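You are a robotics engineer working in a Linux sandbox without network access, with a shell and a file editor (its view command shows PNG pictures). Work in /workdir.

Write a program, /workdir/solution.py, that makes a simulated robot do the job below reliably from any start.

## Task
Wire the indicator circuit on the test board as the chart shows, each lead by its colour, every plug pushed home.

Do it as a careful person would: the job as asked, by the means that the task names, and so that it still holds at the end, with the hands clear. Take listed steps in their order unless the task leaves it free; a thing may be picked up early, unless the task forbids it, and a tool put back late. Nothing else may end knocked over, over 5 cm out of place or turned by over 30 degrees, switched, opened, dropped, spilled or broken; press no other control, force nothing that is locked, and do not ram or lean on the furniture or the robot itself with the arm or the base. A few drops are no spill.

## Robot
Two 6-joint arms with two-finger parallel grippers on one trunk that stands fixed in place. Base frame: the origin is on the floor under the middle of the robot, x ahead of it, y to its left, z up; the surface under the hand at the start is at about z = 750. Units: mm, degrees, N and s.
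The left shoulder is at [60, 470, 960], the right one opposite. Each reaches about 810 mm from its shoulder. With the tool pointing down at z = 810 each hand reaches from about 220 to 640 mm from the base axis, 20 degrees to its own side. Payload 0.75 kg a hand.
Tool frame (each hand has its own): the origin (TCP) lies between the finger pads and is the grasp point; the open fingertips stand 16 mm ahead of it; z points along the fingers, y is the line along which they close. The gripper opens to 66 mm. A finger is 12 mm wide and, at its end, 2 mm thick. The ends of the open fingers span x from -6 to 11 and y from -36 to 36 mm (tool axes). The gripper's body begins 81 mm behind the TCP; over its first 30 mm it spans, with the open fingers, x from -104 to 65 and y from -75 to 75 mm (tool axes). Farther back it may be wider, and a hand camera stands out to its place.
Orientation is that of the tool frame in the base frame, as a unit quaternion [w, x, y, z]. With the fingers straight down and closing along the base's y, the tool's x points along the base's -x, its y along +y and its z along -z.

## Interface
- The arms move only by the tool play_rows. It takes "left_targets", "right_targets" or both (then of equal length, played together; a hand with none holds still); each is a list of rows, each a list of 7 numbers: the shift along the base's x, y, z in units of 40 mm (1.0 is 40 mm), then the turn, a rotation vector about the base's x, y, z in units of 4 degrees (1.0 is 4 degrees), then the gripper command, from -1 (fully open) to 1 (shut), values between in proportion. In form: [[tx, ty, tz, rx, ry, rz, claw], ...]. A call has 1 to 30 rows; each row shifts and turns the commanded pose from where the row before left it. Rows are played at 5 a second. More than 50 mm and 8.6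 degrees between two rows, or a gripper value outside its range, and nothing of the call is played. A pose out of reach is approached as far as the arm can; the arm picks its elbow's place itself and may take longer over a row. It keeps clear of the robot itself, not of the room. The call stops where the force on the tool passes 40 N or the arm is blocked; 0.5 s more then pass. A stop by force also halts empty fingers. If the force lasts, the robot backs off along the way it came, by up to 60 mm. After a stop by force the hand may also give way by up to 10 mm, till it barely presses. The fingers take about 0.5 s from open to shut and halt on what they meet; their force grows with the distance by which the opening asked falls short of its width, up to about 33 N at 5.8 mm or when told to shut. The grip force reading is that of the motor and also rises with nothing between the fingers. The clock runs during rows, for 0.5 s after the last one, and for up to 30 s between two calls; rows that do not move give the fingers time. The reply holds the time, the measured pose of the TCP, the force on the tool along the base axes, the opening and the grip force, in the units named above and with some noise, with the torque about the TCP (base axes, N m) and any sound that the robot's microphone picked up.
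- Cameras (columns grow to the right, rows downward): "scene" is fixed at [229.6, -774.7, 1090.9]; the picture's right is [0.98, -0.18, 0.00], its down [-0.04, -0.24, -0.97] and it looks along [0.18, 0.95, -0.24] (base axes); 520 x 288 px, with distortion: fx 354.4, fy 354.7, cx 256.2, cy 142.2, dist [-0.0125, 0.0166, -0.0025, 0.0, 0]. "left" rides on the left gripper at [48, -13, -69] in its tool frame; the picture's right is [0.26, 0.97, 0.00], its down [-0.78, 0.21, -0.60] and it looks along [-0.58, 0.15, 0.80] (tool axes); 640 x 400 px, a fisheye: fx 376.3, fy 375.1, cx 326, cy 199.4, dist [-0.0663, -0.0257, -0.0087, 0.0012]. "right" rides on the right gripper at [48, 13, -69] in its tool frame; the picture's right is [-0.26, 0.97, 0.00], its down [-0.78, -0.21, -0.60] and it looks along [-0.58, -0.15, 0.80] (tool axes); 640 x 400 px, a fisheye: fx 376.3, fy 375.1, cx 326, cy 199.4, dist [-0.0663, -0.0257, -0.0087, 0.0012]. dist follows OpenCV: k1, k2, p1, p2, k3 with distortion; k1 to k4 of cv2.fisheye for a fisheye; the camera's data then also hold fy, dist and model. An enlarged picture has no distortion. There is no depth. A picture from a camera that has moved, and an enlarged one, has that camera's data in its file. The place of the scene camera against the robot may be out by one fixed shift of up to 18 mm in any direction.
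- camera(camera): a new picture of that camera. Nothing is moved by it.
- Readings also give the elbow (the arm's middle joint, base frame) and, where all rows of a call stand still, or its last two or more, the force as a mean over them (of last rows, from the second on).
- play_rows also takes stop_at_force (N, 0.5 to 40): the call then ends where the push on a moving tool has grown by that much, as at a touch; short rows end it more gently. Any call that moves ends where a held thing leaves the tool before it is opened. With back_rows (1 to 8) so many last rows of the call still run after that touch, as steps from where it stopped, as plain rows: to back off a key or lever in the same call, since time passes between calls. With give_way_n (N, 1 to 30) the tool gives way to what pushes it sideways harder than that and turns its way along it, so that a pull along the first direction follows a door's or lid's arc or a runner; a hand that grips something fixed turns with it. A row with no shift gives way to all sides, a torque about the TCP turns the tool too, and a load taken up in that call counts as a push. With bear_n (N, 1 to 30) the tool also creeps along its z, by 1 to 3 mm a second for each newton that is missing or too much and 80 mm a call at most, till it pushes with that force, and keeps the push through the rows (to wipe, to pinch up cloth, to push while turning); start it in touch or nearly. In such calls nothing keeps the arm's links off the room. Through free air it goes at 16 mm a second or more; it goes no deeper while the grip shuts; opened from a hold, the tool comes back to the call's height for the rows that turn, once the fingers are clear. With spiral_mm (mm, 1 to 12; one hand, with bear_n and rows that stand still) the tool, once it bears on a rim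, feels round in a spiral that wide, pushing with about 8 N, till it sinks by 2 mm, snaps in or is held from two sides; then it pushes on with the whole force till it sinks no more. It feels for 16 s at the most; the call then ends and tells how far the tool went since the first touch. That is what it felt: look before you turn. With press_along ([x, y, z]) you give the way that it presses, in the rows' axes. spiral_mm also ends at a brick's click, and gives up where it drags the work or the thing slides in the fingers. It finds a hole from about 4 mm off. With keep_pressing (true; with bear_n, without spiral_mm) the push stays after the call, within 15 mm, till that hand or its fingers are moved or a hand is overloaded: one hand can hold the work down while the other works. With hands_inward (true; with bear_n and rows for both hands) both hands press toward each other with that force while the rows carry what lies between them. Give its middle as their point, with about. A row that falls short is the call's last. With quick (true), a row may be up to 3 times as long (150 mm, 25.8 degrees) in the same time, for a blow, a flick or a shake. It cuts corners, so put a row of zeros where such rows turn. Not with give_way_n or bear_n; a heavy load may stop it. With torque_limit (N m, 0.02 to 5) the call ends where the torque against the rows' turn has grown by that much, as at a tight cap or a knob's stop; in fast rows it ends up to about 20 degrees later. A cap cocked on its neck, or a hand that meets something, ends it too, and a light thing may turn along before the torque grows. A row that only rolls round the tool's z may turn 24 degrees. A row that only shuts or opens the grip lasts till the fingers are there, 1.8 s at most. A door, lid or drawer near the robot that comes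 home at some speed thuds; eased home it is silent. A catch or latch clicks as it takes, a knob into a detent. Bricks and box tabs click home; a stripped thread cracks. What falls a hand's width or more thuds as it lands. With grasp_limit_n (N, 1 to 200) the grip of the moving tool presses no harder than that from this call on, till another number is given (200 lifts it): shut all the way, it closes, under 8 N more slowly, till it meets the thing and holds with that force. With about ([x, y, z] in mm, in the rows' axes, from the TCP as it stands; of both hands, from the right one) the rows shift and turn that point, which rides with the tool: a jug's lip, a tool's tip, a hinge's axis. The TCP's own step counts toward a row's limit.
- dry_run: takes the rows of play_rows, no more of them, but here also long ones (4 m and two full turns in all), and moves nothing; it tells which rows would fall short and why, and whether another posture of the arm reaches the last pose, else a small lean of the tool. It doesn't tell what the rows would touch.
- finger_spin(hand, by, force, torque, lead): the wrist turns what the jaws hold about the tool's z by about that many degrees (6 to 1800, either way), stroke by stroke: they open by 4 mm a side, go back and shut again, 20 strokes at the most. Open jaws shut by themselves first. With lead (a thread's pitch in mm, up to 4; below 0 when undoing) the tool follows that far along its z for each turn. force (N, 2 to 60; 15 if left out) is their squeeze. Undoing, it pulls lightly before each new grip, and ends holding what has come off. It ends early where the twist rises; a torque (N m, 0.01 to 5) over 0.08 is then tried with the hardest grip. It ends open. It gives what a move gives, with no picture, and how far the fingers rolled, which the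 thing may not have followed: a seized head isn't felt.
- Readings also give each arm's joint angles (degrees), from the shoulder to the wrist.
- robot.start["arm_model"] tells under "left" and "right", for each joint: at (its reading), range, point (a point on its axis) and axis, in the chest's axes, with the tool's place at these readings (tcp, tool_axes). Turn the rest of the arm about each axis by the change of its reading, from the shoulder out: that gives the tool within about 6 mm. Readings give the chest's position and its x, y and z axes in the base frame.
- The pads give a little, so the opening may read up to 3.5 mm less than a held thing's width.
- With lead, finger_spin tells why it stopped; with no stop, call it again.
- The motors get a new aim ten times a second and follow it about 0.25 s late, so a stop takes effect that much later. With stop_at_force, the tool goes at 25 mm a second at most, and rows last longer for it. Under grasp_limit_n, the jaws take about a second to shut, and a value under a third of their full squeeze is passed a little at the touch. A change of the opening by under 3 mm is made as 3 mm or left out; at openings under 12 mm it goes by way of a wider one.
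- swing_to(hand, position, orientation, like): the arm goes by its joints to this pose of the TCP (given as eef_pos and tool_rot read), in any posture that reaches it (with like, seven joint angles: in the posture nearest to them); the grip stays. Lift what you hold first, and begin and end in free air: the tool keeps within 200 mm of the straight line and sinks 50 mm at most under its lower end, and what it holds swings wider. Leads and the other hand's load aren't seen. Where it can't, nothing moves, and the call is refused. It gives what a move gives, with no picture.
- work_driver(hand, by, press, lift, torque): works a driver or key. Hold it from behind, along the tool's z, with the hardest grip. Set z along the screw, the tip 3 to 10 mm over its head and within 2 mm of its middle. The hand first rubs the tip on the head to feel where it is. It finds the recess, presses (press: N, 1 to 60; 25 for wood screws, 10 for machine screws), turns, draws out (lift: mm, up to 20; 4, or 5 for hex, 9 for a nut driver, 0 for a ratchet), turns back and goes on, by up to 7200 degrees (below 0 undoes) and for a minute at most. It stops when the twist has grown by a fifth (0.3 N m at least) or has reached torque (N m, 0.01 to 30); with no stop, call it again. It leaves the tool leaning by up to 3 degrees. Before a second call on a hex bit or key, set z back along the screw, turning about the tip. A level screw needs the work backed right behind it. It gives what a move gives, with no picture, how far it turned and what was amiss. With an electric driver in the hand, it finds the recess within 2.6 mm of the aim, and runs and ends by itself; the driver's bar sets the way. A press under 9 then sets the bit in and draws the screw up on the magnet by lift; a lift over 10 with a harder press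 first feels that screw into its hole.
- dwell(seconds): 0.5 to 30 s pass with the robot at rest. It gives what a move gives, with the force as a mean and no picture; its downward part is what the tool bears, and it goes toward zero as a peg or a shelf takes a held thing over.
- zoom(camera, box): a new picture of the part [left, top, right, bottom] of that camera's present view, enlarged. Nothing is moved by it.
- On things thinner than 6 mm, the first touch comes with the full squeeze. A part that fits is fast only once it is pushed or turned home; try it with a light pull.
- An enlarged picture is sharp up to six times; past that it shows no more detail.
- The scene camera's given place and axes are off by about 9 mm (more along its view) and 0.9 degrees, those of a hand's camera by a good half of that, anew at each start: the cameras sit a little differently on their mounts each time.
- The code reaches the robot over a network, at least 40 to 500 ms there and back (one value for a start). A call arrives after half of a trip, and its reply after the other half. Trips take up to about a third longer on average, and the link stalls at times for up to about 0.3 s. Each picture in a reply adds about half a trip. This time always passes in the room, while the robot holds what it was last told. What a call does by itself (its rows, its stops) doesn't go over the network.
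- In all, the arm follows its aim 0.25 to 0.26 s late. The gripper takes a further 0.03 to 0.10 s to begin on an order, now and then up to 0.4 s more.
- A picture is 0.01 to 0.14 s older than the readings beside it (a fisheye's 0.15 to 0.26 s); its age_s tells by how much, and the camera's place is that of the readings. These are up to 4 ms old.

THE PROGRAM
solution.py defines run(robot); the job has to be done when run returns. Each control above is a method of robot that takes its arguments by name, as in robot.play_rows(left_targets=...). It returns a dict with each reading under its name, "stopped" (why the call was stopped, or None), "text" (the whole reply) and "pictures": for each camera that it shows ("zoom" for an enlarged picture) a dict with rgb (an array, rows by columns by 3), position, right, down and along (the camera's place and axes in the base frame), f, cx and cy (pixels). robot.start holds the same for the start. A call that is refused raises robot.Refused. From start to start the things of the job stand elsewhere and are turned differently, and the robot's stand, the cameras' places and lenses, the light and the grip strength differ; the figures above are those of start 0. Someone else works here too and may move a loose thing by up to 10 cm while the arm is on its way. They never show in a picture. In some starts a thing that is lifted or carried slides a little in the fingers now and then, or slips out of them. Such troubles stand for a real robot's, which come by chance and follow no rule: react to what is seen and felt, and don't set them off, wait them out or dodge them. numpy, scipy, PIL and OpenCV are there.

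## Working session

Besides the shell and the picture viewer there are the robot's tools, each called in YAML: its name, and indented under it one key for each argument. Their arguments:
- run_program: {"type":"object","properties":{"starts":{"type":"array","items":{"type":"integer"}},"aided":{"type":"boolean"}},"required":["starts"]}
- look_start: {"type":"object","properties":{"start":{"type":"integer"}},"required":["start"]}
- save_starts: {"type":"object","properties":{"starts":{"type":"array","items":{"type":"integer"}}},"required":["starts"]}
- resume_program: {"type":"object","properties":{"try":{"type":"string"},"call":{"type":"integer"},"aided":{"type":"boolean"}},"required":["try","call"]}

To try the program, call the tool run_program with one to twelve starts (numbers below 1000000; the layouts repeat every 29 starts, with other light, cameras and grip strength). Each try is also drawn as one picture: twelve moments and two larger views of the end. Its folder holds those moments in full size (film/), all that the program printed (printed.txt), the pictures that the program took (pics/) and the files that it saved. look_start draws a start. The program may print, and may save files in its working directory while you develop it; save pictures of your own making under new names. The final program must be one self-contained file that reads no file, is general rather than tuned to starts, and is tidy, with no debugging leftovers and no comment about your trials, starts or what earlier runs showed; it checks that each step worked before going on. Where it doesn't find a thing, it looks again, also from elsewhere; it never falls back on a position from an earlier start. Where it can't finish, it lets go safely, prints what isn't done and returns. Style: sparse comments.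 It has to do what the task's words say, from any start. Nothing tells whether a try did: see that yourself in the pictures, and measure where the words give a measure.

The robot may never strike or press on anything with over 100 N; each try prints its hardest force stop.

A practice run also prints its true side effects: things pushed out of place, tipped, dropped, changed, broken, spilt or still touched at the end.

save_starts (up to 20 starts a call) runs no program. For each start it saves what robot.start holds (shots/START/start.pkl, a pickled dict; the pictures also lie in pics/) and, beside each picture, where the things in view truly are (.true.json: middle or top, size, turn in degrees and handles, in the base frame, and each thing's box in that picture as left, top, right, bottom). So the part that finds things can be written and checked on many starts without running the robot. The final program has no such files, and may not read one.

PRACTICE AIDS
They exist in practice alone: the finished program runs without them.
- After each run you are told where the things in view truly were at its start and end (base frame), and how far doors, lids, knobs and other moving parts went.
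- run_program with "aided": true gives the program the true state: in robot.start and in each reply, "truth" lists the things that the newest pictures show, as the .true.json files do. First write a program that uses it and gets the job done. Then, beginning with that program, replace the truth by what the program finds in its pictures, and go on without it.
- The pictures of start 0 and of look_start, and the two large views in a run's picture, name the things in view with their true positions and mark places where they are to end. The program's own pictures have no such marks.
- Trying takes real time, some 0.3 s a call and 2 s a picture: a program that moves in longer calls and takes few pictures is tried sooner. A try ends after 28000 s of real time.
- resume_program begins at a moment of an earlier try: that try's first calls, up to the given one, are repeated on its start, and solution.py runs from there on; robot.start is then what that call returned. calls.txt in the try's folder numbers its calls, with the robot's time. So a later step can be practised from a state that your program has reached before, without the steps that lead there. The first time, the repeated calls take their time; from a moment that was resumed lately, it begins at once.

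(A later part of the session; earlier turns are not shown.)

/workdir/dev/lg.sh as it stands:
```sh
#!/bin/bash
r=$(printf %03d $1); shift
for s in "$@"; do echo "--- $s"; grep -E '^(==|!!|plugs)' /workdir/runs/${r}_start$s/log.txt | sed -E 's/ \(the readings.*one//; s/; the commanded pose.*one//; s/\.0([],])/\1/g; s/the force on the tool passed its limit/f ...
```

```bash
cd /workdir && cp -r src src_v5 && dev/lg.sh 42 18 | sed -E "s/ \[('[a-z]<[a-z]',? ?)*\]$//"
```

```text
--- 18
== blue [356. 179. 752.] 101 2 left 1.7 36
plugs blue [([424, -172, 751], -82, 1.0)]
== blue [ 424. -172.  751.] -82 7 right 0.2 119
== regrip blue [ 415. -202.  756.] -82 0.1 142
== regrip blue [ 357. -121.  756.] -67 0.0 162
== red [ 375. -246.  744.] -92 4 right 3.2 205
!! red stopped in row 1 (right hand): force at 42 N 225
plugs red [([371, -249, 748], -91, 0.98), ([422, 104, 749], 75, 0.94)]
== red [422. 104. 749.] 75 0 left 3.4 235
plugs red [([394, -149, 748], -118, 1.0)]
== red [ 394. -149.  748.] -118 4 right 1.7 285
!! lost command [ 0.1  3.6 -0.1 -0.7  0.5 -0. ] [ 51.  63.  49. -14.  96. -19.] 301
== green [ 297. -269.  746.] -90 3 right 1.2 327
!! lost command [ 1.   4.4 -0.1 -0.  -2.1  2. ] [ 56.  37. 107. -25.  67. -20.] 345
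!! green a green plug is not properly in the fingers 350
== put down green right [ 296. -259.  756.] -90 1.1 352
plugs green [([300, 87, 756], 93, 1.0), ([299, -256, 749], -94, 1.0)]
== green [300.  87. 756.] 93 1 left 1.2 371
== regrip green [323. 101. 756.] 63 0.0 393
== regrip green [362.  80. 756.] 48 0.2 414
plugs green [([344, -164, 752], -131, 1.0)]
== green [ 344. -164.  752.] -131 3 right 0.1 458
!! lost command [-0.1  4.7 -2.3 -1.2 -0.4 -0.4] [49. 59. 60. -2. 96. -1.] 475
!! green a green plug is not properly in the fingers 480
== put down green right [ 318. -139.  756.] -136 2.1 482
plugs green [([320, -139, 750], -144, 0.82)]
== green [ 320. -139.  750.] -144 3 right 0.1 495
!! green stopped in row 1 (right hand): force at 40 N 514
plugs green [([318, -137, 750], -142, 1.0)]
== green [ 318. -137.  750.] -142 3 right 5.1 524
!! green stopped in row 1 (right hand): force at 42 N 543
== yellow [276. 155. 746.] 93 5 right 0.1 546
!! yellow a yellow plug is not properly in the fingers 569
== put down yellow right [304. 161. 756.] 85 1.7 571
plugs yellow [([273, -197, 746], -88, 0.9), ([306, 161, 751], 84, 0.88)]
== yellow [ 273. -197.  746.] -88 5 right 0.1 597
!! yellow stopped in row 3 (right hand): force at 40 N 611
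plugs yellow [([306, 161, 750], 83, 0.94), ([275, -197, 745], -92, 0.92)]
== yellow [306. 161. 750.] 83 5 right 0.1 620
!! yellow a yellow plug is not properly in the fingers 641
== put down yellow right [384. 139. 756.] 72 2.2 643
plugs yellow [([385, 138, 752], 70, 0.98), ([275, -197, 744], -90, 0.94)]
== yellow [385. 138. 752.] 70 5 right 0.1 660
!! yellow a yellow plug is not properly in the fingers 683
== put down yellow right [424. 118. 756.] 65 1.0 685
plugs green [([319, -137, 751], -144, 1.0)]
== green [ 319. -137.  751.] -144 3 right 10.1 704
!! lost command [-0.8  4.3 -2.5 -1.8 -0.6 -1.9] [50. 58. 62.  7. 93. 12.] 720
!! green a green plug is not properly in the fingers 726
== put down green right [ 358. -161.  756.] -127 3.3 728
plugs green [([362, -159, 750], -136, 0.99)]
== green [ 362. -159.  750.] -136 3 right 6.7 741
== regrip green [ 398. -161.  756.] -76 0.6 764
!! green a green plug is not properly in the fingers 783
== put down green right [300. -79. 756.] -148 5.8 785
plugs green [([300, -80, 755], -159, 0.88)]
== green [300. -80. 755.] -159 3 right 0.1 800
!! lost command [-0.1  5.3 -4.6 -1.6  0.5 -1.9] [52. 62. 53. 18. 94. 28.] 817
== regrip green [302.  21. 756.] 141 0.0 823
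!! green a green plug is not properly in the fingers 842
== put down green right [340. -40. 756.] -151 6.0 844
plugs green [([349, -44, 755], 174, 0.84)]
== green [349. -44. 755.] 174 3 right 3.1 860
!! green a green plug is not properly in the fingers 881
== put down green right [360. -81. 756.] -139 4.0 883
plugs yellow [([426, 119, 754], 62, 0.85), ([274, -200, 750], -100, 0.85)]
== yellow [426. 119. 754.] 62 5 right 0.7 912
!! yellow a yellow plug is not properly in the fingers 935
== put down yellow right [344. 139. 756.] 78 2.3 937
plugs yellow [([329, 176, 743], -90, 1.0), ([264, 19, 752], -76, 0.65)]
== yellow [264.  19. 752.] -76 5 right 4.6 979
!! yellow a yellow plug is not properly in the fingers 1000
== put down yellow right [ 298. -180.  756.] -95 2.7 1002
plugs yellow [([333, 167, 754], 45, 0.84), ([296, -179, 747], -93, 0.82)]
== yellow [ 296. -179.  747.] -93 5 right 0.1 1019
!! lost command [ 0.1  4.2  0.1 -0.9 -2.3  0.5] [ 62.  48.  83. -18.  81. -19.] 1034
!! lost command [ 0.1  4.2  0.1 -0.9 -2.3  0.5] [ 62.  48.  83. -18.  81. -19.] 1034
!! yellow a yellow plug is not properly in the fingers 1041
== put down yellow right [ 337. -201.  756.] -89 1.4 1043
plugs yellow [([329, 155, 752], 56, 0.98), ([336, -196, 747], -85, 0.92)]
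== yellow [ 336. -196.  747.] -85 5 right 0.1 1074
!! yellow a yellow plug is not properly in the fingers 1096
== put down yellow right [ 377. -202.  756.] -82 2.3 1098
plugs green [([358, -87, 750], -173, 0.81)]
== green [358. -87. 750.] -173 3 right 3.1 1112
!! green a green plug is no longer where it was 1128
plugs green [([358, -85, 751], -175, 0.83)]
== green [358. -85. 751.] -175 3 right 8.1 1134
== regrip green [301. -20. 755.] 155 0.5 1157
== regrip green [342.  39. 755.] 125 0.4 1180
plugs yellow [([460, -148, 755], -120, 0.95), ([583, -46, 756], 55, 0.66)]
== rake [ 460. -148.  755.] right 1259
!! lost command [-2.3 -0.2 -0.2 -5.4 -3.   2.9] [ 45.  40.  87. -21.  37. -34.] 1270
plugs yellow [([429, -161, 749], -116, 1.0), ([582, -45, 757], 56, 0.63)]
== yellow [ 429. -161.  749.] -116 5 right 3.5 1298
!! cap
```

View /workdir/runs/042_start18/film.png

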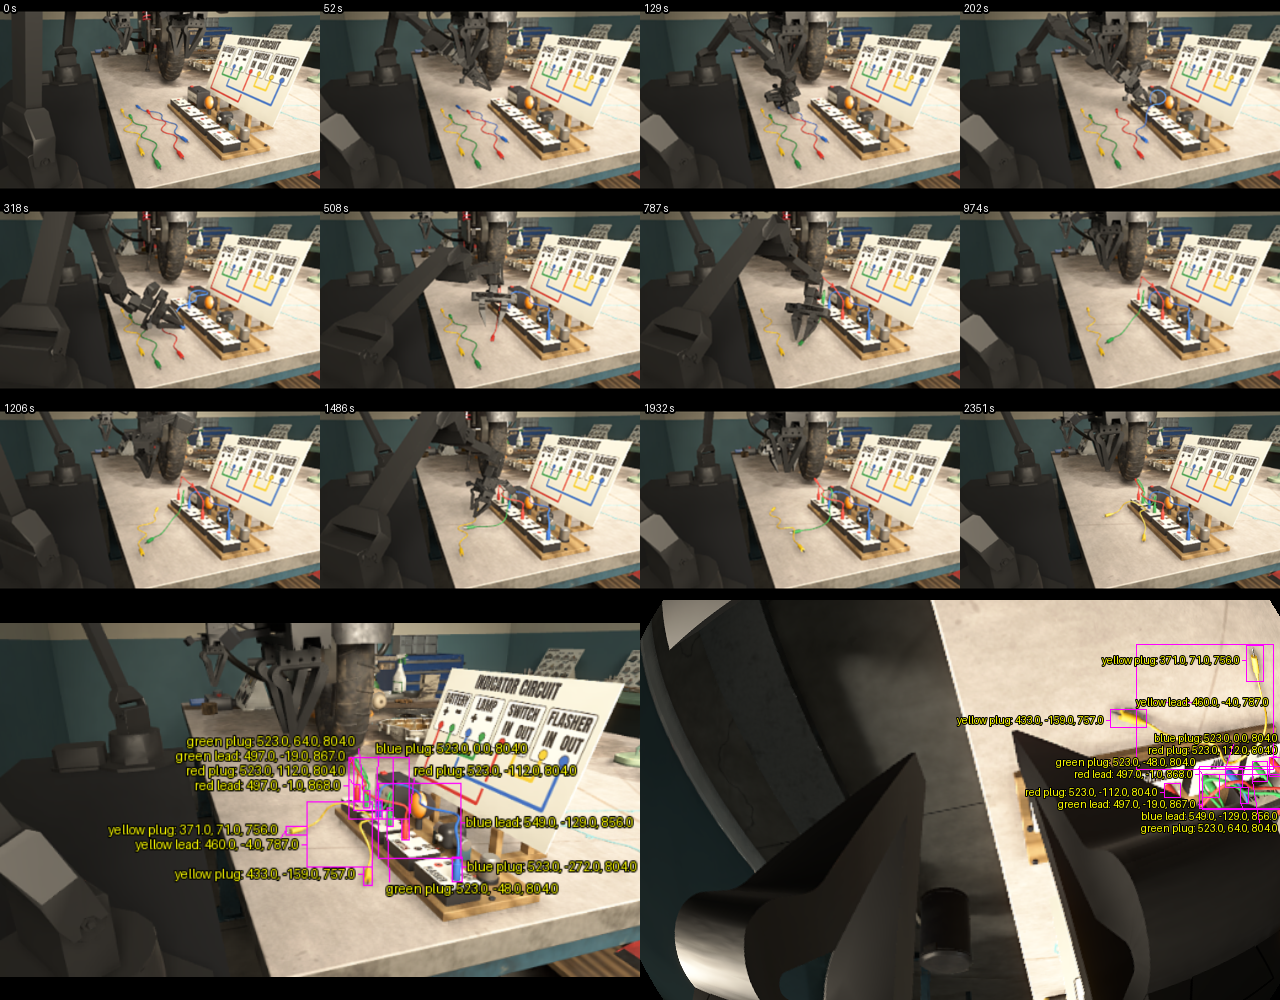

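```bash
cd /workdir; wc -l src/*; cat dev/lg.sh
```

```text
  142 src/a_geom.py
   99 src/b_fit.py
  153 src/c_board.py
  239 src/d_plug.py
   50 src/e_kin.py
  314 src/f_rig.py
  248 src/g_sight.py
  425 src/h_hand.py
  347 src/i_job.py
 2017 total
#!/bin/bash
r=$(printf %03d $1); shift
for s in "$@"; do echo "--- $s"; grep -E '^(==|!!|plugs)' /workdir/runs/${r}_start$s/log.txt | sed -E 's/ \(the readings.*one//; s/; the commanded pose.*one//; s/\.0([],])/\1/g; s/the force on the tool passed its limit/force/' | cut -c1-150; done
```

```bash
cd /workdir; cat src/h_hand.py
```

```text
from g_sight import *

# ---------------------------------------------------------------- taking a plug

# The middle of the pads in the tool frame, and where they go along a barrel.
PAD, HOLD = np.array([2.3, 0.0, 10.9]), -2.0
FINGERTIPS = np.array([3.6, 0.0, 16.0])
CLOSE_UP = [200, 0, 460, 260]

# The fingers lean toward the pin and may stand askew of the plug; only the first two leans do for plugging in.
Grasp = namedtuple("Grasp", "cost lean skew")
GRASPS = sorted(Grasp(cost + (skew / 13) ** 2, lean, skew) for skew in (0, 10, -10, 20, -20)
                for lean, cost in ((38, 0), (34, 1), (20, 3), (10, 3.5), (0, 4), (-10, 4.5), (-20, 5)))
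BEST = GRASPS[0]
# A plug that is turned against the table lags the fingers by some degrees.
OVERSHOT = BEST._replace(lean=44)


def pitch_of(plug):
    """The slope of a plug that rests on something, pin up positive; 0 for one that lies flat."""
    pitch = 90 - angle_between(plug.axis, UP)
    return pitch if abs(pitch) > 9 else 0.0


def grasp_frame(plug, grasp):
    R = attitude(heading(plug.axis) + grasp.skew, grasp.lean + pitch_of(plug), 180)
    return frame(R, plug.at(HOLD) - R @ PAD)


def opening(grasp):
    return NARROW + 0.35 * abs(grasp.skew)


def gripped(grasp):
    """Where a grasp puts the plug in the tool frame."""
    axis = rot_y(-grasp.lean)[:, 0]
    return Plug(PAD - HOLD * axis, axis)


def hovering(T):
    return shifted(T, 25 * UP - 45 * T[:3, 2])


def can_grasp(arm, plug, grasp, margin=2.0):
    T = grasp_frame(plug, grasp)
    return (feasible(arm, [shifted(T, 3 * UP), shifted(T, 15 * UP), shifted(T, 35 * UP)], opening(grasp), margin, 1.0)
            and feasible(arm, [hovering(T)], opening(grasp), 1.0, 8.0))


def best_grasp(arm, plug, margin=4.0, steep=False):
    grasps = sorted(GRASPS, key=lambda grasp: steep and grasp.lean > 30)
    return next((grasp for grasp in grasps if can_grasp(arm, plug, grasp, margin)), None)


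def find_again(arm, colour, plug):
    seen = min(loose_plugs(arm.rig, arm.look(), colour), key=lambda p: np.linalg.norm(p.centre - plug.centre), default=None)
    if seen is None or np.linalg.norm((seen.centre - plug.centre)[:2]) > 45 or angle_between(seen.axis, plug.axis) > 45:
        raise Unfinished(f"a {colour} plug is no longer where it was")
    log('seen', DBG['n'], seen.centre, seen.axis, round(seen.quality, 2), tp(colour, seen.centre))  #D
    return seen


def look_closely(arm, colour, plug):
    view = arm.look(CLOSE_UP)
    for first in (True, False):
        seen = fit_loose(view, colour, plug)
        log('close', DBG['n'], seen.centre, seen.axis, round(seen.quality, 2))  #D
        if seen.quality > 0.65:
            return seen
        if first:
            plug = find_again(arm, colour, plug)
    return plug


def touch_down(arm, point, target, floor):
    """Lowers a point of the hand over a target till the hand rests on something or the point is down at a floor."""
    heights = [arm.at(point)[2]]
    while len(heights) < 14 and heights[-1] > floor and not (len(heights) > 3 and heights[-4] - heights[-1] < 1.3):
        aside = np.clip((target - arm.at(point)) * [1, 1, 0], -1.5, 1.5)
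        arm.bear(point, arm.sag(), aside - 2 * UP)
        heights.append(arm.at(point)[2])
    log('touch', np.round(np.array(heights) - floor, 1), arm.reading('ft_force'))  #D


def holding(arm):
    return arm.grip > 0.9 and 9.0 < arm.width() < 12.8


def see_load(arm, colour, view=None, known=False):
    """Measures how the plug sits in the fingers; a known seat is given up only for a clearly better fit."""
    for _ in range(2):
        view = view or arm.look(CLOSE_UP)
        load = fit_held(view, arm.mount, colour, arm.load)
        if known:
            kept = fit_held(view, arm.mount, colour, arm.load, anchored=True)
            log('   free', seat(load).round(1), round(load.quality, 2), 'kept', round(kept.quality, 2))  #D
            load = kept if kept.quality > load.quality - 0.15 else load
        if holding(arm) and load.quality > 0.45:
            arm.load = load
            return
        log('load?', DBG['n'], arm.width(), seat(load).round(1), round(load.quality, 2))  #D
        view, arm.load = None, load if load.quality > 0.3 else arm.load
    raise Unfinished(f"a {colour} plug is not properly in the fingers")


def seat(load):
    """Where the pads are along a held barrel, how deep it lies between them, and the fingers' lean toward the pin."""
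    off = load.centre - PAD
    return np.array([-off @ load.axis, off @ np.cross([0, 1, 0], load.axis), 90 - angle_between(load.axis, UP)])


def well_held(load):
    _, depth, lean = seat(load)
    return depth > -4.5 and 29 < lean < 48


def lift(arm, colour, sag):
    arm.slide(shifted(arm.pose(), 35 * UP), sag)
    see_load(arm, colour)
    log('held', DBG['n'], arm.width(), seat(arm.load).round(1), round(arm.load.quality, 2), arm.rig.robot.n)  #D


def pinch(arm, colour, plug, grasp):
    """From just over a lying plug: down to the table, shut, up a little, and a look at the grip."""
    sag = arm.sag()
    touch_down(arm, PAD, plug.at(HOLD), plug.centre[2] - 4)
    log('down', arm.at(PAD) - plug.at(HOLD))  #D
    arm.shut()
    arm.load = gripped(grasp)
    lift(arm, colour, sag)


def take(arm, colour, plug, steep):
    """Grips a loose plug by its barrel and lifts it a little; steep fingers need less room."""
    use(arm.rig, arm)
    grasp = best_grasp(arm, plug, steep=steep)
    arm.open_to(WIDE)
    arm.travel(hovering(grasp_frame(plug, grasp)))
    plug = find_again(arm, colour, plug)
    height = 28
    for _ in range(7):
        if not can_grasp(arm, plug, grasp, 0.0):
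            grasp, height = best_grasp(arm, plug, 2.0, steep), 28
            if grasp is None:
                raise Unfinished(f"a {colour} plug has turned out of reach")
        arm.open_to(opening(grasp) + height - 15)
        arm.slide(shifted(grasp_frame(plug, grasp), height * UP))
        before, plug = plug, look_closely(arm, colour, plug)
        if height == 15 and np.linalg.norm((plug.centre - before.centre)[:2]) < 5 and angle_between(plug.axis, before.axis) < 9:
            arm.settle(PAD, plug.at(HOLD) + 7 * UP)
            plug = look_closely(arm, colour, plug)
            if np.linalg.norm((plug.at(HOLD) - arm.at(PAD))[:2]) < 3.5:
                log('grasp', grasp)  #D
                return pinch(arm, colour, plug, grasp)
        height = 15
    raise Unfinished(f"a {colour} plug does not lie still")


def by_the_plate(rig, plug):
    x, y, _ = rig.from_board(plug.centre)
    return -70 < x < -39 and abs(y) < 250 and plug.centre[2] < TABLE + 22


def rake(rig, plug):
    """Sweeps a plug away from the base plate: the shut fingers slide off the plate's edge and down behind it."""
    y = rig.from_board(plug.centre)[1]
    stroke = [rig.on_table(x, y, height) for x, height in ((-52, 55), (-38, 23), (-41, 10), (-46, -1), (-76, -2), (-76, 55))]
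    ways = []
    for arm in rig.arms:
        for azimuth, lean in ((90, 0), (-90, 0), (90, 20), (-90, 20), (90, -20), (-90, -20)):
            R = rig.board()[:3, :3] @ rot_y(-20) @ attitude(azimuth, lean, 180)
            poses = [frame(R, point - R @ FINGERTIPS) for point in stroke]
            if feasible(arm, poses[:2] + poses[4:], 0.0, 3.0, 1.0):
                ways.append((min(30, *map(arm.margin, poses)) - abs(lean), arm, poses))
    if not ways:
        raise Unfinished("a plug by the base plate can't be reached")
    _, arm, poses = max(ways, key=lambda way: way[0])
    log('== rake', plug.centre.round(), arm.name, rig.robot.n)  #D
    use(rig, arm)
    arm.shut()
    arm.travel(poses[0])
    take_bearings(arm, CLOSE_UP)
    arm.slide(poses[1])
    arm.settle(FINGERTIPS, stroke[1])
    sag = arm.sag()
    for T in poses[2:]:
        arm.slide(T, sag)
        log('   raking', (rig.from_board(arm.at(FINGERTIPS)) + [0, -y, 43]).round(1), arm.reading('ft_force'))  #D


def set_down(arm, place, grasp):
    """Brings the held plug to rest on the table; gives the arm's sag."""
    R = grasp_frame(place, grasp)[:3, :3]
    T = frame(R, place.centre - R @ arm.load.centre)
    T = shifted(T, max(place.centre[2] - RADIUS - apply(T, arm.load.at(np.array([TAIL, TIP])))[:, 2].min(), 0) * UP)
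    arm.travel(shifted(T, 30 * UP))
    arm.slide(shifted(T, 9 * UP))
    sag = arm.sag()
    touch_down(arm, arm.load.centre, arm.at(arm.load.centre), place.centre[2] - 8)
    return sag


def lay_down(arm, place, grasp):
    sag = set_down(arm, place, grasp)
    arm.open_to(NARROW)
    arm.slide(shifted(arm.pose(), 50 * UP), sag)


def regrip(arm, colour, place, grasp):
    """Sets the held plug down and leans the fingers round it, in a grip so light that the table keeps it level."""
    sag = set_down(arm, place, grasp)
    pivot, last = arm.at(PAD) - UP, OVERSHOT.lean if seat(arm.load)[2] < 44 else 32
    arm.shut(2.5)
    for lean in np.linspace(grasp.lean, last, int(abs(last - grasp.lean) / 20) + 2)[1:]:
        R = attitude(heading(place.axis), lean, 180)
        arm.slide(frame(R, pivot - R @ PAD), sag)
        log('   lean', round(lean), (arm.at(PAD) - pivot).round(1))  #D
    touch_down(arm, PAD, arm.at(PAD), place.centre[2] - 4)
    arm.shut()
    arm.load = gripped(BEST)
    lift(arm, colour, sag)


# ---------------------------------------------------------------- plugging in

# Where to feel for a socket, along and across the camera's line of sight; along it the pin's place is less sure.
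DABS = 1.6 * np.array([[0, 0, 0], [0, 0, 0], [1, 0, 0], [-1, 0, 0], [0, 1, 0], [0, -1, 0], [2, 0, 0], [-2, 0, 0]])
# Tilts, ahead and aside, to try on a pin that binds.
ROCKING = np.array([[0, 0], [2, 0], [-2, 0], [0, 2], [0, -2], [4, 1], [-4, -1], [2, -2], [-2, 2], [6, 0], [-6, 0]])


def plugging_frame(load, socket, azimuth, height):
    """The tool frame that has the held plug upright, its tip at a height over a socket."""
    R = attitude(azimuth, angle_between(load.axis, UP))
    R = aligning(R @ load.axis, -UP) @ R
    return frame(R, socket + height * UP - R @ load.at(TIP))


def backed(T, distance, rise=0.0):
    return shifted(T, rise * UP - distance * unit(T[:3, 2] * [1, 1, 0]))


def facing(arm, load, index, margin=5.5, liked=8):
    """The handiest azimuth from which to plug a held plug in, with its cost; None if this arm can't."""
    rig, ways = arm.rig, []
    for angle in range(-30, 56, 5):
        azimuth = angle * arm.side + rig.state[3]
        home = plugging_frame(load, rig.socket(index), azimuth, FACE - TIP)
        poses = [home, shifted(home, 35 * UP), backed(home, 70, 28)]
        ways.append((0.06 * abs(angle - liked) + 0.4 * max(12 - min(map(arm.margin, poses)), 0), azimuth, poses))
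    return next(((azimuth, cost) for cost, azimuth, poses in sorted(ways, key=lambda way: way[0])
                 if feasible(arm, poses, NARROW, margin, 1.0)), None)


def check_load(arm, colour, known=True):
    """Looks at the board and the held plug together and gives the plug's place."""
    see_load(arm, colour, take_bearings(arm, CLOSE_UP)[0], known)
    report(arm, colour, arm.load)  #D
    along, _, lean = seat(arm.load)
    if not (-10 < along < 3.5 and 24 < lean < 56):
        raise Unfinished(f"a {colour} plug has slid in the fingers")
    return arm.load.moved(arm.pose())


def gap_of(arm):
    """How high the held plug's barrel is over the sockets, by the readings."""
    return arm.rig.from_board(arm.at(arm.load.at(FACE)))[2]


def still_upright(arm, colour, index):
    """Looks at the plug as it bears on the board: it may have slid along the fingers, but not have tipped or strayed."""
    log('   read gap', round(gap_of(arm), 1))  #D
    load = fit_held(take_bearings(arm, CLOSE_UP)[0], arm.mount, colour, arm.load, anchored=True, bare=False)
    report(arm, colour, load)  #D
    if not holding(arm):
        raise Unfinished(f"a {colour} plug has slipped from the fingers")
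    if load.quality < 0.4:
        return False
    arm.load = load
    return np.linalg.norm((arm.at(load.at(TIP)) - arm.rig.socket(index))[:2]) < 7


def line_up(arm, colour, index, azimuth):
    """Brings the pin's tip a little over a socket, the plug upright."""
    for height in (12, 9, 9):
        arm.slide(plugging_frame(arm.load, arm.rig.socket(index), azimuth, height))
        plug = check_load(arm, colour)
        miss = plug.at(TIP) - arm.rig.socket(index)
        if np.linalg.norm(miss[:2]) < 4 and 5 < miss[2] < 16 and angle_between(plug.axis, -UP) < 2:
            break


def dab(arm, spot, sag):
    """Sets the pin down on a spot and pushes harder as long as it gives; tells whether it sinks in."""
    tip = arm.load.at(TIP)
    for step in range(4):
        miss = spot + 3.5 * UP - arm.at(tip)
        if step and np.linalg.norm(miss[:2]) < 0.8 and abs(miss[2]) < 1.5:
            break
        arm.bear(tip, sag, miss)
        if step and arm.at(tip)[2] > spot[2] + 2:
            sag = (sag + arm.sag()) / 2
    trace = [arm.at(tip) - spot]  #D
    arm.bear(tip, sag, spot - 0.5 * UP - arm.at(tip), -2 * UP)
    depth = spot[2] - arm.at(tip)[2]
    for force in (5, 7, 9, 11):
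        trace.append(arm.at(tip) - spot)  #D
        arm.bear(tip, sag, force=-force * UP)
        before, depth = depth, spot[2] - arm.at(tip)[2]
        if depth > 4 or depth < min(before + 0.6, 0.8):
            break
    log('   dab', *[t.round(1) for t in trace], (arm.at(tip) - spot).round(1))  #D
    return depth > 4


def find_hole(arm, colour, index, azimuth, sag):
    """Dabs the pin on and round a socket's place. The first miss shows how far along the line of sight the tip is."""
    for count, offset in enumerate(DABS @ rot_z(azimuth).T):
        if dab(arm, arm.rig.socket(index) + offset, sag):
            return True
        if count % 4 == 0 and not still_upright(arm, colour, index):
            break
        if count == 0:
            tip = arm.load.at(TIP)
            sight = unit(tip - arm.mount[:3, 3])
            farther = (arm.rig.socket(index) - arm.at(tip))[2] / (arm.pose()[2, :3] @ sight)
            log('   farther', round(farther, 1))  #D
            arm.load = arm.load.moved(frame(p=np.clip(0.6 * farther, -2.5, 2.5) * sight))
    return False


def press_home(arm, colour, index, azimuth, sag):
    """Pushes the plug down, rocking it ever farther while it binds, till its barrel rests on the socket."""
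    upright = plugging_frame(arm.load, STILL, azimuth, 0)[:3, :3]
    ahead, aside = rot_z(azimuth).T[:2]
    best, stalls, looks, home = np.zeros(2), 0, 0, False
    gap = gap_of(arm)
    for _ in range(40):
        tilt = np.clip(best + ROCKING[stalls], -7, 7)
        lean = tilt[0] * ahead + tilt[1] * aside
        force = 0.5 * lean - (10 if gap > 8.5 and not stalls else min(14 + stalls, 19)) * UP
        spin = turn_of(turn(np.cross(UP, lean)) @ upright @ arm.pose()[:3, :3].T)
        arm.bear(arm.load.at(TIP - 3), sag, force=force, spin=spin)
        before, gap = gap, gap_of(arm)
        log('   press', tilt, round(-force[2]), 'gap', round(gap, 1), (arm.at(arm.load.at(TIP)) - arm.rig.socket(index))[:2].round(1), turn_of(arm.pose()[:3, :3] @ upright.T).round(1), arm.reading('ft_force'), sound(arm.rig))  #D
        best, stalls = (tilt, 0) if gap < before - 0.7 else (best, stalls + 1)
        if gap < HOME and stalls or gap < -1 or stalls == len(ROCKING):
            if not still_upright(arm, colour, index):
                break
            gap, looks, stalls = gap_of(arm), looks + 1, 0
            home = gap < HOME
            if home or looks == 3:
                break
    arm.bear(PAD, sag)
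    return home


def draw_out(arm, sag):
    """Pulls the held plug straight up out of a socket."""
    for pull in range(4, 27, 2):
        if gap_of(arm) > 8:
            break
        arm.bear(arm.load.at(TIP - 3), sag, force=pull * UP)
    arm.slide(shifted(arm.pose(), max(26 - gap_of(arm), 0) * UP), sag)


def let_go(arm, colour, index):
    """Leaves a plug in its socket and looks back at it."""
    rig = arm.rig
    rig.seated[index] = colour
    arm.open_to(NARROW + 3)
    arm.slide(backed(arm.pose(), 75, 25))
    view = take_bearings(arm, box_round(arm, rig.socket(index) + 12 * UP, 90))[0]
    if standing_gap(view, colour, rig.socket(index)) is None and inspect_socket(rig, index, colour) is None:
        del rig.seated[index]
        raise Unfinished(f"a {colour} plug did not stay in its socket")


def plug_in(arm, colour, index):
    """Pushes the held plug home and lets go. It comes from the front, under any leads that arch there;
    a second try comes from above, over a lead that hangs low."""
    def azimuth_now():
        way = facing(arm, arm.load, index, 3.0, liked)
        if way is None:
            raise Unfinished(f"a {colour} plug sits awkwardly in the fingers")
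        return way[0]

    DBG['i'] = index  #D
    for liked, distance, height in ((8, 65, 16), (8, -5, 60), (24, 65, 16)):
        arm.travel(backed(plugging_frame(arm.load, arm.rig.socket(index), azimuth_now(), height), distance))
        check_load(arm, colour, known=False)
        azimuth = azimuth_now()
        line_up(arm, colour, index, azimuth)
        sag = arm.sag()
        if find_hole(arm, colour, index, azimuth, sag) and press_home(arm, colour, index, azimuth, sag):
            return let_go(arm, colour, index)
        log('!! again', arm.rig.robot.n)  #D
        draw_out(arm, sag)
        arm.slide(backed(arm.pose(), 50, 4))
    raise Unfinished(f"a {colour} plug would not go into its socket")


def unplug(rig, index, gap):
    """Takes a standing plug out of its socket; gives the arm that holds it."""
    colour, load = rig.seated.pop(index), gripped(BEST)
    DBG['i'] = index  #D
    ways = [(way, arm) for arm in rig.arms if (way := facing(arm, load, index))]
    if not ways:
        raise Unfinished(f"a {colour} plug can't be reached in its socket")
    (azimuth, _), arm = min(ways, key=lambda way: way[0][1])
    use(rig, arm)
    arm.open_to(NARROW + 3)
    T = plugging_frame(load, rig.socket(index), azimuth, FACE - TIP + gap)
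    arm.travel(backed(T, 70, 20))
    for distance, rise in ((30, 8), (12, 5), (0, 3)):
        take_bearings(arm, CLOSE_UP)
        arm.slide(backed(T, distance, rise))
    arm.settle(PAD, apply(T, PAD))
    sag = arm.sag()
    arm.shut()
    arm.load = Plug(rig.socket(index) + (FACE + gap) * UP, -UP).moved(inverse(arm.pose()))
    draw_out(arm, sag)
    arm.slide(backed(arm.pose(), 65, 5))
    see_load(arm, colour)
    return arm
```

```bash
cd /workdir; cat src/i_job.py
```

```text
from h_hand import *

# ---------------------------------------------------------------- planning

# How far across the table a lead reaches from its socket, and from its other plug.
SPAN, LENGTH = 290.0, 350.0
# Costs, on the grasps' scale, of a plug that has to change hands, of one on the board and of one that can't be taken.
RELAY, ALOFT, STUCK = 9.0, 12.0, 25.0


def way_for(rig, plug, index):
    """The cost of taking a loose plug to a socket, and the arm that begins; None if neither can."""
    x, y, _ = rig.from_board(plug.centre)
    ways = [(STUCK, None)]
    for arm in rig.arms:
        grasp = best_grasp(arm, plug)
        if grasp is not None:
            _, cost = facing(arm, gripped(BEST), index) or (None, RELAY)
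            ways.append((grasp.cost + cost + ALOFT * (x > -42 and abs(y) < 227), arm))
    return min(ways, key=lambda way: way[0])


def swung(plug, angle):
    return Plug(plug.centre, rot_z(angle) @ plug.axis)


def dragged(plug, socket):
    """How a plug is likely to lie once the other end of its lead is in a socket."""
    out = (plug.centre - socket) * [1, 1, 0]
    if np.linalg.norm(out) < SPAN:
        return Plug(plug.centre, plug.axis + unit(out))
    return Plug(plug.centre - out + SPAN * unit(out), out)


def sequel_cost(rig, other, socket, index):
    """What it means for a lead's other plug, bound for a second socket, if the first goes into this one."""
    span = np.linalg.norm((other.centre - socket)[:2])
    left = dragged(other, socket)
    return (way_for(rig, left, index)[0] + 0.04 * max(210 - span, 0) + 0.01 * max(span - SPAN, 0)
            + 0.2 * max(rig.from_board(left.centre)[0] + 85, 0))


def times_near(plug, spots):
    return sum(np.linalg.norm(plug.centre - spot) < 25 for spot in spots)


def free_spots(rig):
    """Where a plug may be laid: well away from the table's edges and from the board."""
    return [rig.on_table(x, y, RADIUS) for x in range(-220, -99, 20) for y in range(-240, 341, 20)]


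def laying_grasp(arm, place):
    """The grasp in which an arm can lay its plug at a place, as nearly flat as may be; None if it can't."""
    grasps = [Grasp(abs(extra) / 12, seat(arm.load)[2] + extra, 0) for extra in (0, -12, 12, -24)]
    return next((grasp for grasp in grasps if can_grasp(arm, place, grasp)), None)


class Wiring:
    """Works through the chart lead by lead, looking again after whatever goes amiss."""

    def __init__(self, rig, chart):
        self.rig, self.chart = rig, chart
        self.loose = survey(rig, {colour: 2 for colour in chart})
        self.stale = {colour for colour, plugs in self.loose.items() if len(plugs) < 2}
        self.setbacks = dict.fromkeys(chart, 0)
        self.lifts = dict.fromkeys(chart, 0)
        self.doubtful = set()
        self.missed, self.raked, self.shunned = [], [], []

    def free(self, colour):
        return [index for index in self.chart[colour] if index not in self.rig.seated]

    def buried(self, colour):
        """Whether a loose lead lies across this one, and would be carried along with it."""
        return self.lifts[colour] < 2 and any(lower == colour and self.free(upper) for lower, upper in self.rig.crossings)

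    def next_colour(self):
        """A begun lead first, then one on top, the nearest to the board; a lead that gives trouble waits."""
        def rank(colour):
            depth = np.mean([plug.centre[0] for plug in self.loose[colour]] or [0.0])
            return self.setbacks[colour] // 4, len(self.free(colour)), self.buried(colour), -depth

        return min((c for c in self.chart if self.free(c) and self.setbacks[c] < 12), key=rank, default=None)

    # ---- laying plugs down

    def crowding(self, colour, spot):
        """The cost of laying a plug near other leads, or where that has failed before."""
        def nearness(points, room):
            return sum(max(room - np.linalg.norm((spot - point)[:2]), 0) for point in points)

        others = [other for other in self.chart if other != colour and self.free(other)]
        cells = CELLS[np.any([self.rig.covered[other] for other in COLOURS if other != colour], 0)]
        gap = np.linalg.norm(cells - self.rig.from_board(spot), axis=1).min(initial=32)
        return (0.2 * (32 - gap) + 0.1 * nearness(self.shunned, 45)
                + 0.15 * nearness([plug.centre for other in others for plug in self.loose[other]], 60))

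    def anchor(self, colour):
        """Where the other end of a held plug's lead is, and how far from there the plug may lie."""
        ends = [(self.rig.socket(index), SPAN - 30) for index in self.chart[colour] if index in self.rig.seated]
        ends += [(plug.centre, LENGTH) for plug in self.loose[colour]]
        return ends[0] if ends else (self.rig.on_table(0, 0), SPAN - 30)

    def put_down(self, arm, colour):
        """Lays the plug that an arm holds where it can best be taken to a socket, however it swings."""
        anchor, reach = self.anchor(colour)
        places = []
        for spot in free_spots(self.rig):
            out = (spot - anchor) * [1, 1, 0]
            stretch = np.linalg.norm(out) - reach
            cost = 0.01 * np.linalg.norm(spot - arm.at(PAD)) + 0.02 * abs(stretch) + 0.2 * max(stretch - 25, -stretch - 90, 0)
            places.append((cost + self.crowding(colour, spot), Plug(spot, out)))
        best = None
        for cost, place in sorted(places, key=lambda place: place[0]):
            if best is not None and cost > best[0] - 1:
                break
            grasp = laying_grasp(arm, place)
            if grasp is not None:
                cost += grasp.cost + min(np.mean([way_for(self.rig, swung(place, angle), index)[0] for angle in (-30, 30)])
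                                         for index in self.free(colour))
                if best is None or cost < best[0]:
                    best = cost, place, grasp
        if best is None:
            raise Unfinished(f"there is no place to lay a {colour} plug")
        _, place, grasp = best
        log('== put down', colour, arm.name, place.centre.round(), round(heading(place.axis)), round(best[0], 1), self.rig.robot.n)  #D
        lay_down(arm, place, grasp)
        self.loose[colour].append(place)
        self.shunned.append(place.centre)

    def lift_out(self, arm, colour):
        """Hangs the held lead clear of everything, then lays it out straight, on top of the others."""
        rig, ways = self.rig, []
        for spot in free_spots(rig):
            for length in (LENGTH, -LENGTH, LENGTH - 50, 50 - LENGTH):
                out = length * rig.board()[:3, 1]
                (x, first, _), (_, last, _) = rig.from_board([spot, spot + out])
                if x > -190 and first > -225 and -245 < last < 360:
                    cost = 0.03 * abs(x + 140) + 0.01 * abs(first + last - 40) + 0.06 * (LENGTH - abs(length))
                    cost += self.crowding(colour, spot) + self.crowding(colour, spot + out)
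                    ways.append((cost, Plug(spot, -out), Plug(spot + out, out)))
        for _, far, place in sorted(ways, key=lambda way: way[0]):
            top = frame(attitude(25 * arm.side, 70, 180), far.at(35) + [42, 0, 414])
            grasp = laying_grasp(arm, place) if feasible(arm, [top], NARROW, 5.0) else None
            if grasp is not None:
                break
        else:
            return self.put_down(arm, colour)
        log('== lift out', colour, arm.name, far.centre.round(), place.centre.round(), round(_, 1), rig.robot.n)  #D
        self.lifts[colour] += 1
        self.stale.update(self.chart)
        rig.crossings = {pair for pair in rig.crossings if colour not in pair}
        arm.slide(shifted(arm.pose(), 60 * UP))
        arm.travel(top)
        arm.play([], 6)
        self.loose[colour] = [far]
        lay_down(arm, place, grasp)
        self.loose[colour].append(place)

    def make_ready(self, arm, colour, lain):
        """Regrips the held plug at a clear spot till it sits in the fingers as plugging in needs it."""
        anchor, reach = self.anchor(colour)
        for _ in range(2):
            if not -8.5 < seat(arm.load)[0] < 2.5:
                raise Unfinished(f"a {colour} plug is held too near its end")
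            if well_held(arm.load):
                return
            arm.slide(shifted(arm.pose(), 50 * UP))
            lead_masks(self.rig, arm.look())
            places = []
            for spot in free_spots(self.rig):
                cost = 0.015 * np.linalg.norm(spot - lain.centre) + 0.1 * max(np.linalg.norm((spot - anchor)[:2]) - reach, 0)
                cost += self.crowding(colour, spot)
                places += [(cost + (angle / 55) ** 2, Plug(spot, rot_z(heading(lain.axis) + angle)[:, 0]))
                           for angle in range(-120, 121, 15)]
            places = [place for _, place in sorted(places, key=lambda place: place[0])[:1200]]
            place = next((place for place in places if can_grasp(arm, place, OVERSHOT, 8.0) and laying_grasp(arm, place)), None)
            if place is None:
                return
            log('== regrip', colour, place.centre.round(), round(heading(place.axis)), round(self.crowding(colour, place.centre), 1), self.rig.robot.n)  #D
            self.shunned.append(place.centre)
            regrip(arm, colour, place, laying_grasp(arm, place))

    # ---- the leads

    def refresh(self, colour):
        """Looks where a lead's plugs are now, also in sockets where an attempt broke off."""
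        rig = self.rig
        for index in self.doubtful.intersection(self.free(colour)):
            self.doubtful.remove(index)
            if inspect_socket(rig, index, colour) is not None:
                log('!! found standing', index)  #D
                rig.seated[index] = colour
        if self.free(colour):
            hints = [plug.centre for plug in self.loose[colour]]
            self.loose[colour] = survey(rig, {colour: len(self.free(colour))}, hints)[colour]
        self.stale.remove(colour)
        log('plugs', colour, [(p.centre.round().tolist(), round(heading(p.axis)), round(float(p.quality), 2)) for p in self.loose[colour]], sorted(a[0] + '<' + b[0] for a, b in rig.crossings))  #D

    def moves(self, colour, lifting):
        """Ways (cost, plug, socket, arm) to go on with a lead; a plug that was missed before counts against them."""
        rig, free, plugs = self.rig, self.free(colour), self.loose[colour]
        for plug in plugs:
            misses = times_near(plug, self.missed)
            others = [] if lifting else [other for other in plugs if other is not plug]
            for index in free:
                cost, arm = way_for(rig, plug, index)
                cost += sum(sequel_cost(rig, other, rig.socket(index), sum(free) - index) for other in others)
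                if arm is not None and misses < 3:
                    yield cost + 5 * misses, plug, index, arm

    def best_move(self, colour, lifting):
        return min(self.moves(colour, lifting), key=lambda move: move[0], default=(np.inf, None, None, None))

    def advance(self, colour):
        """One move with a lead: an end into its socket, or the lead to a handier place."""
        rig, free, plugs = self.rig, self.free(colour), self.loose[colour]
        self.stale.add(colour)
        awkward = [plug for plug in plugs if way_for(rig, plug, free[0])[1] is None or times_near(plug, self.missed) > 1]
        for plug in awkward:
            if by_the_plate(rig, plug) and times_near(plug, self.raked) < 2:
                self.raked.append(plug.centre)
                return rake(rig, plug)
        lifting = len(free) == 2 and bool(awkward or len(plugs) < 2 or self.buried(colour)
                                          or self.best_move(colour, False)[0] > STUCK and not self.lifts[colour])
        cost, plug, index, arm = self.best_move(colour, lifting)
        if plug is None:
            if len(free) == 2:
                raise Unfinished(f"no {colour} plug can be reached")
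            log('== unplug', colour, rig.robot.n)  #D
            self.setbacks[colour] += 1
            index = sum(self.chart[colour]) - free[0]
            self.doubtful.add(index)
            arm = unplug(rig, index, 0.0)
            self.doubtful.remove(index)
            return self.lift_out(arm, colour)
        log('==', colour, plug.centre.round(), round(heading(plug.axis)), index, arm.name, round(cost, 1), rig.robot.n)  #D
        steep = times_near(plug, self.missed) % 2 == 1
        self.missed.append(plug.centre)
        plugs.remove(plug)
        try:
            take(arm, colour, plug, steep)
        except (Unfinished, Stopped):
            plugs += [] if holding(arm) else [plug]
            raise
        self.missed.pop()
        if lifting or facing(arm, gripped(BEST), index) is None:
            self.setbacks[colour] += 0.5
            return self.lift_out(arm, colour) if lifting else self.put_down(arm, colour)
        self.make_ready(arm, colour, plug)
        self.loose[colour] = [dragged(other, rig.socket(index)) for other in plugs]
        self.doubtful.add(index)
        plug_in(arm, colour, index)

    def inspect(self):
        """Checks every plugged socket; plugs that stand proud are put in anew. Tells whether all was well."""
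        sound = True
        for index, colour in sorted(self.rig.seated.items()):
            gap = inspect_socket(self.rig, index, colour)
            if gap is not None and gap < HOME:
                continue
            log('!! inspect', index, colour, gap)  #D
            sound = False
            self.stale.add(colour)
            if gap is None:
                del self.rig.seated[index]
            else:
                self.doubtful.add(index)
                self.attempt(colour, lambda: plug_in(unplug(self.rig, index, gap), colour, index))
        return sound

    def attempt(self, colour, step):
        try:
            step()
        except (Unfinished, Stopped) as trouble:
            log('!!', colour, trouble, self.rig.robot.n)  #D
            self.setbacks[colour] += 1
            for arm in self.rig.arms:
                self.recover(arm, colour)

    def recover(self, arm, colour):
        """Gets a hand empty and clear of the work."""
        if arm.parked():
            return
        try:
            if holding(arm) and arm.load is not None:
                arm.shut()
                rise(arm)
                self.put_down(arm, colour)
        except (Unfinished, Stopped) as trouble:
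            log('!! in recovery', trouble)  #D
            pass
        withdraw(arm)

    def work(self):
        for _ in range(4):
            while (colour := self.next_colour()) is not None:
                if colour in self.stale:
                    self.attempt(colour, lambda: self.refresh(colour))
                else:
                    self.attempt(colour, lambda: self.advance(colour))
            if self.inspect():
                return


def rise(arm):
    """Up and back from the board, by the shortest way."""
    near = arm.rig.from_board(arm.at(PAD))[0] > -70
    if near and arm.load is not None and angle_between(arm.load.moved(arm.pose()).axis, -UP) < 25:
        draw_out(arm, arm.sag())
    T = arm.pose()
    arm.slide(shifted(T, 25 * UP))
    if near:
        arm.slide(shifted(T, 30 * UP - 60 * arm.rig.board()[:3, 0]))


def withdraw(arm):
    """Lets go and takes the hand to its resting place."""
    for _ in range(3):
        try:
            arm.open_to(NARROW + 3)
            if arm.pose()[2, 3] < SOCKET_HEIGHT + 70:
                rise(arm)
            arm.park()
            return
        except Stopped:
            continue


def run(robot):
    rig = Rig(robot)
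    rig = begin(robot)  #D
    chart = None
    try:
        find_board(rig)
        chart = read_chart(rig)
        Wiring(rig, chart).work()
    except (Unfinished, Stopped, robot.Refused) as trouble:
        print(f"Stopped early: {trouble}.")
    except Exception:  #D
        import traceback; traceback.print_exc(); log(traceback.format_exc())  #D
    for arm in rig.arms:
        withdraw(arm)
    missing = [f"{colour} in socket {i + 1}" for colour, pair in (chart or {}).items() for i in pair if i not in rig.seated]
    if chart is None or missing:
        print("Not done:", ", ".join(missing) + " (counted from the left)" if chart else "no lead is wired")
    finish(rig)  #D
```

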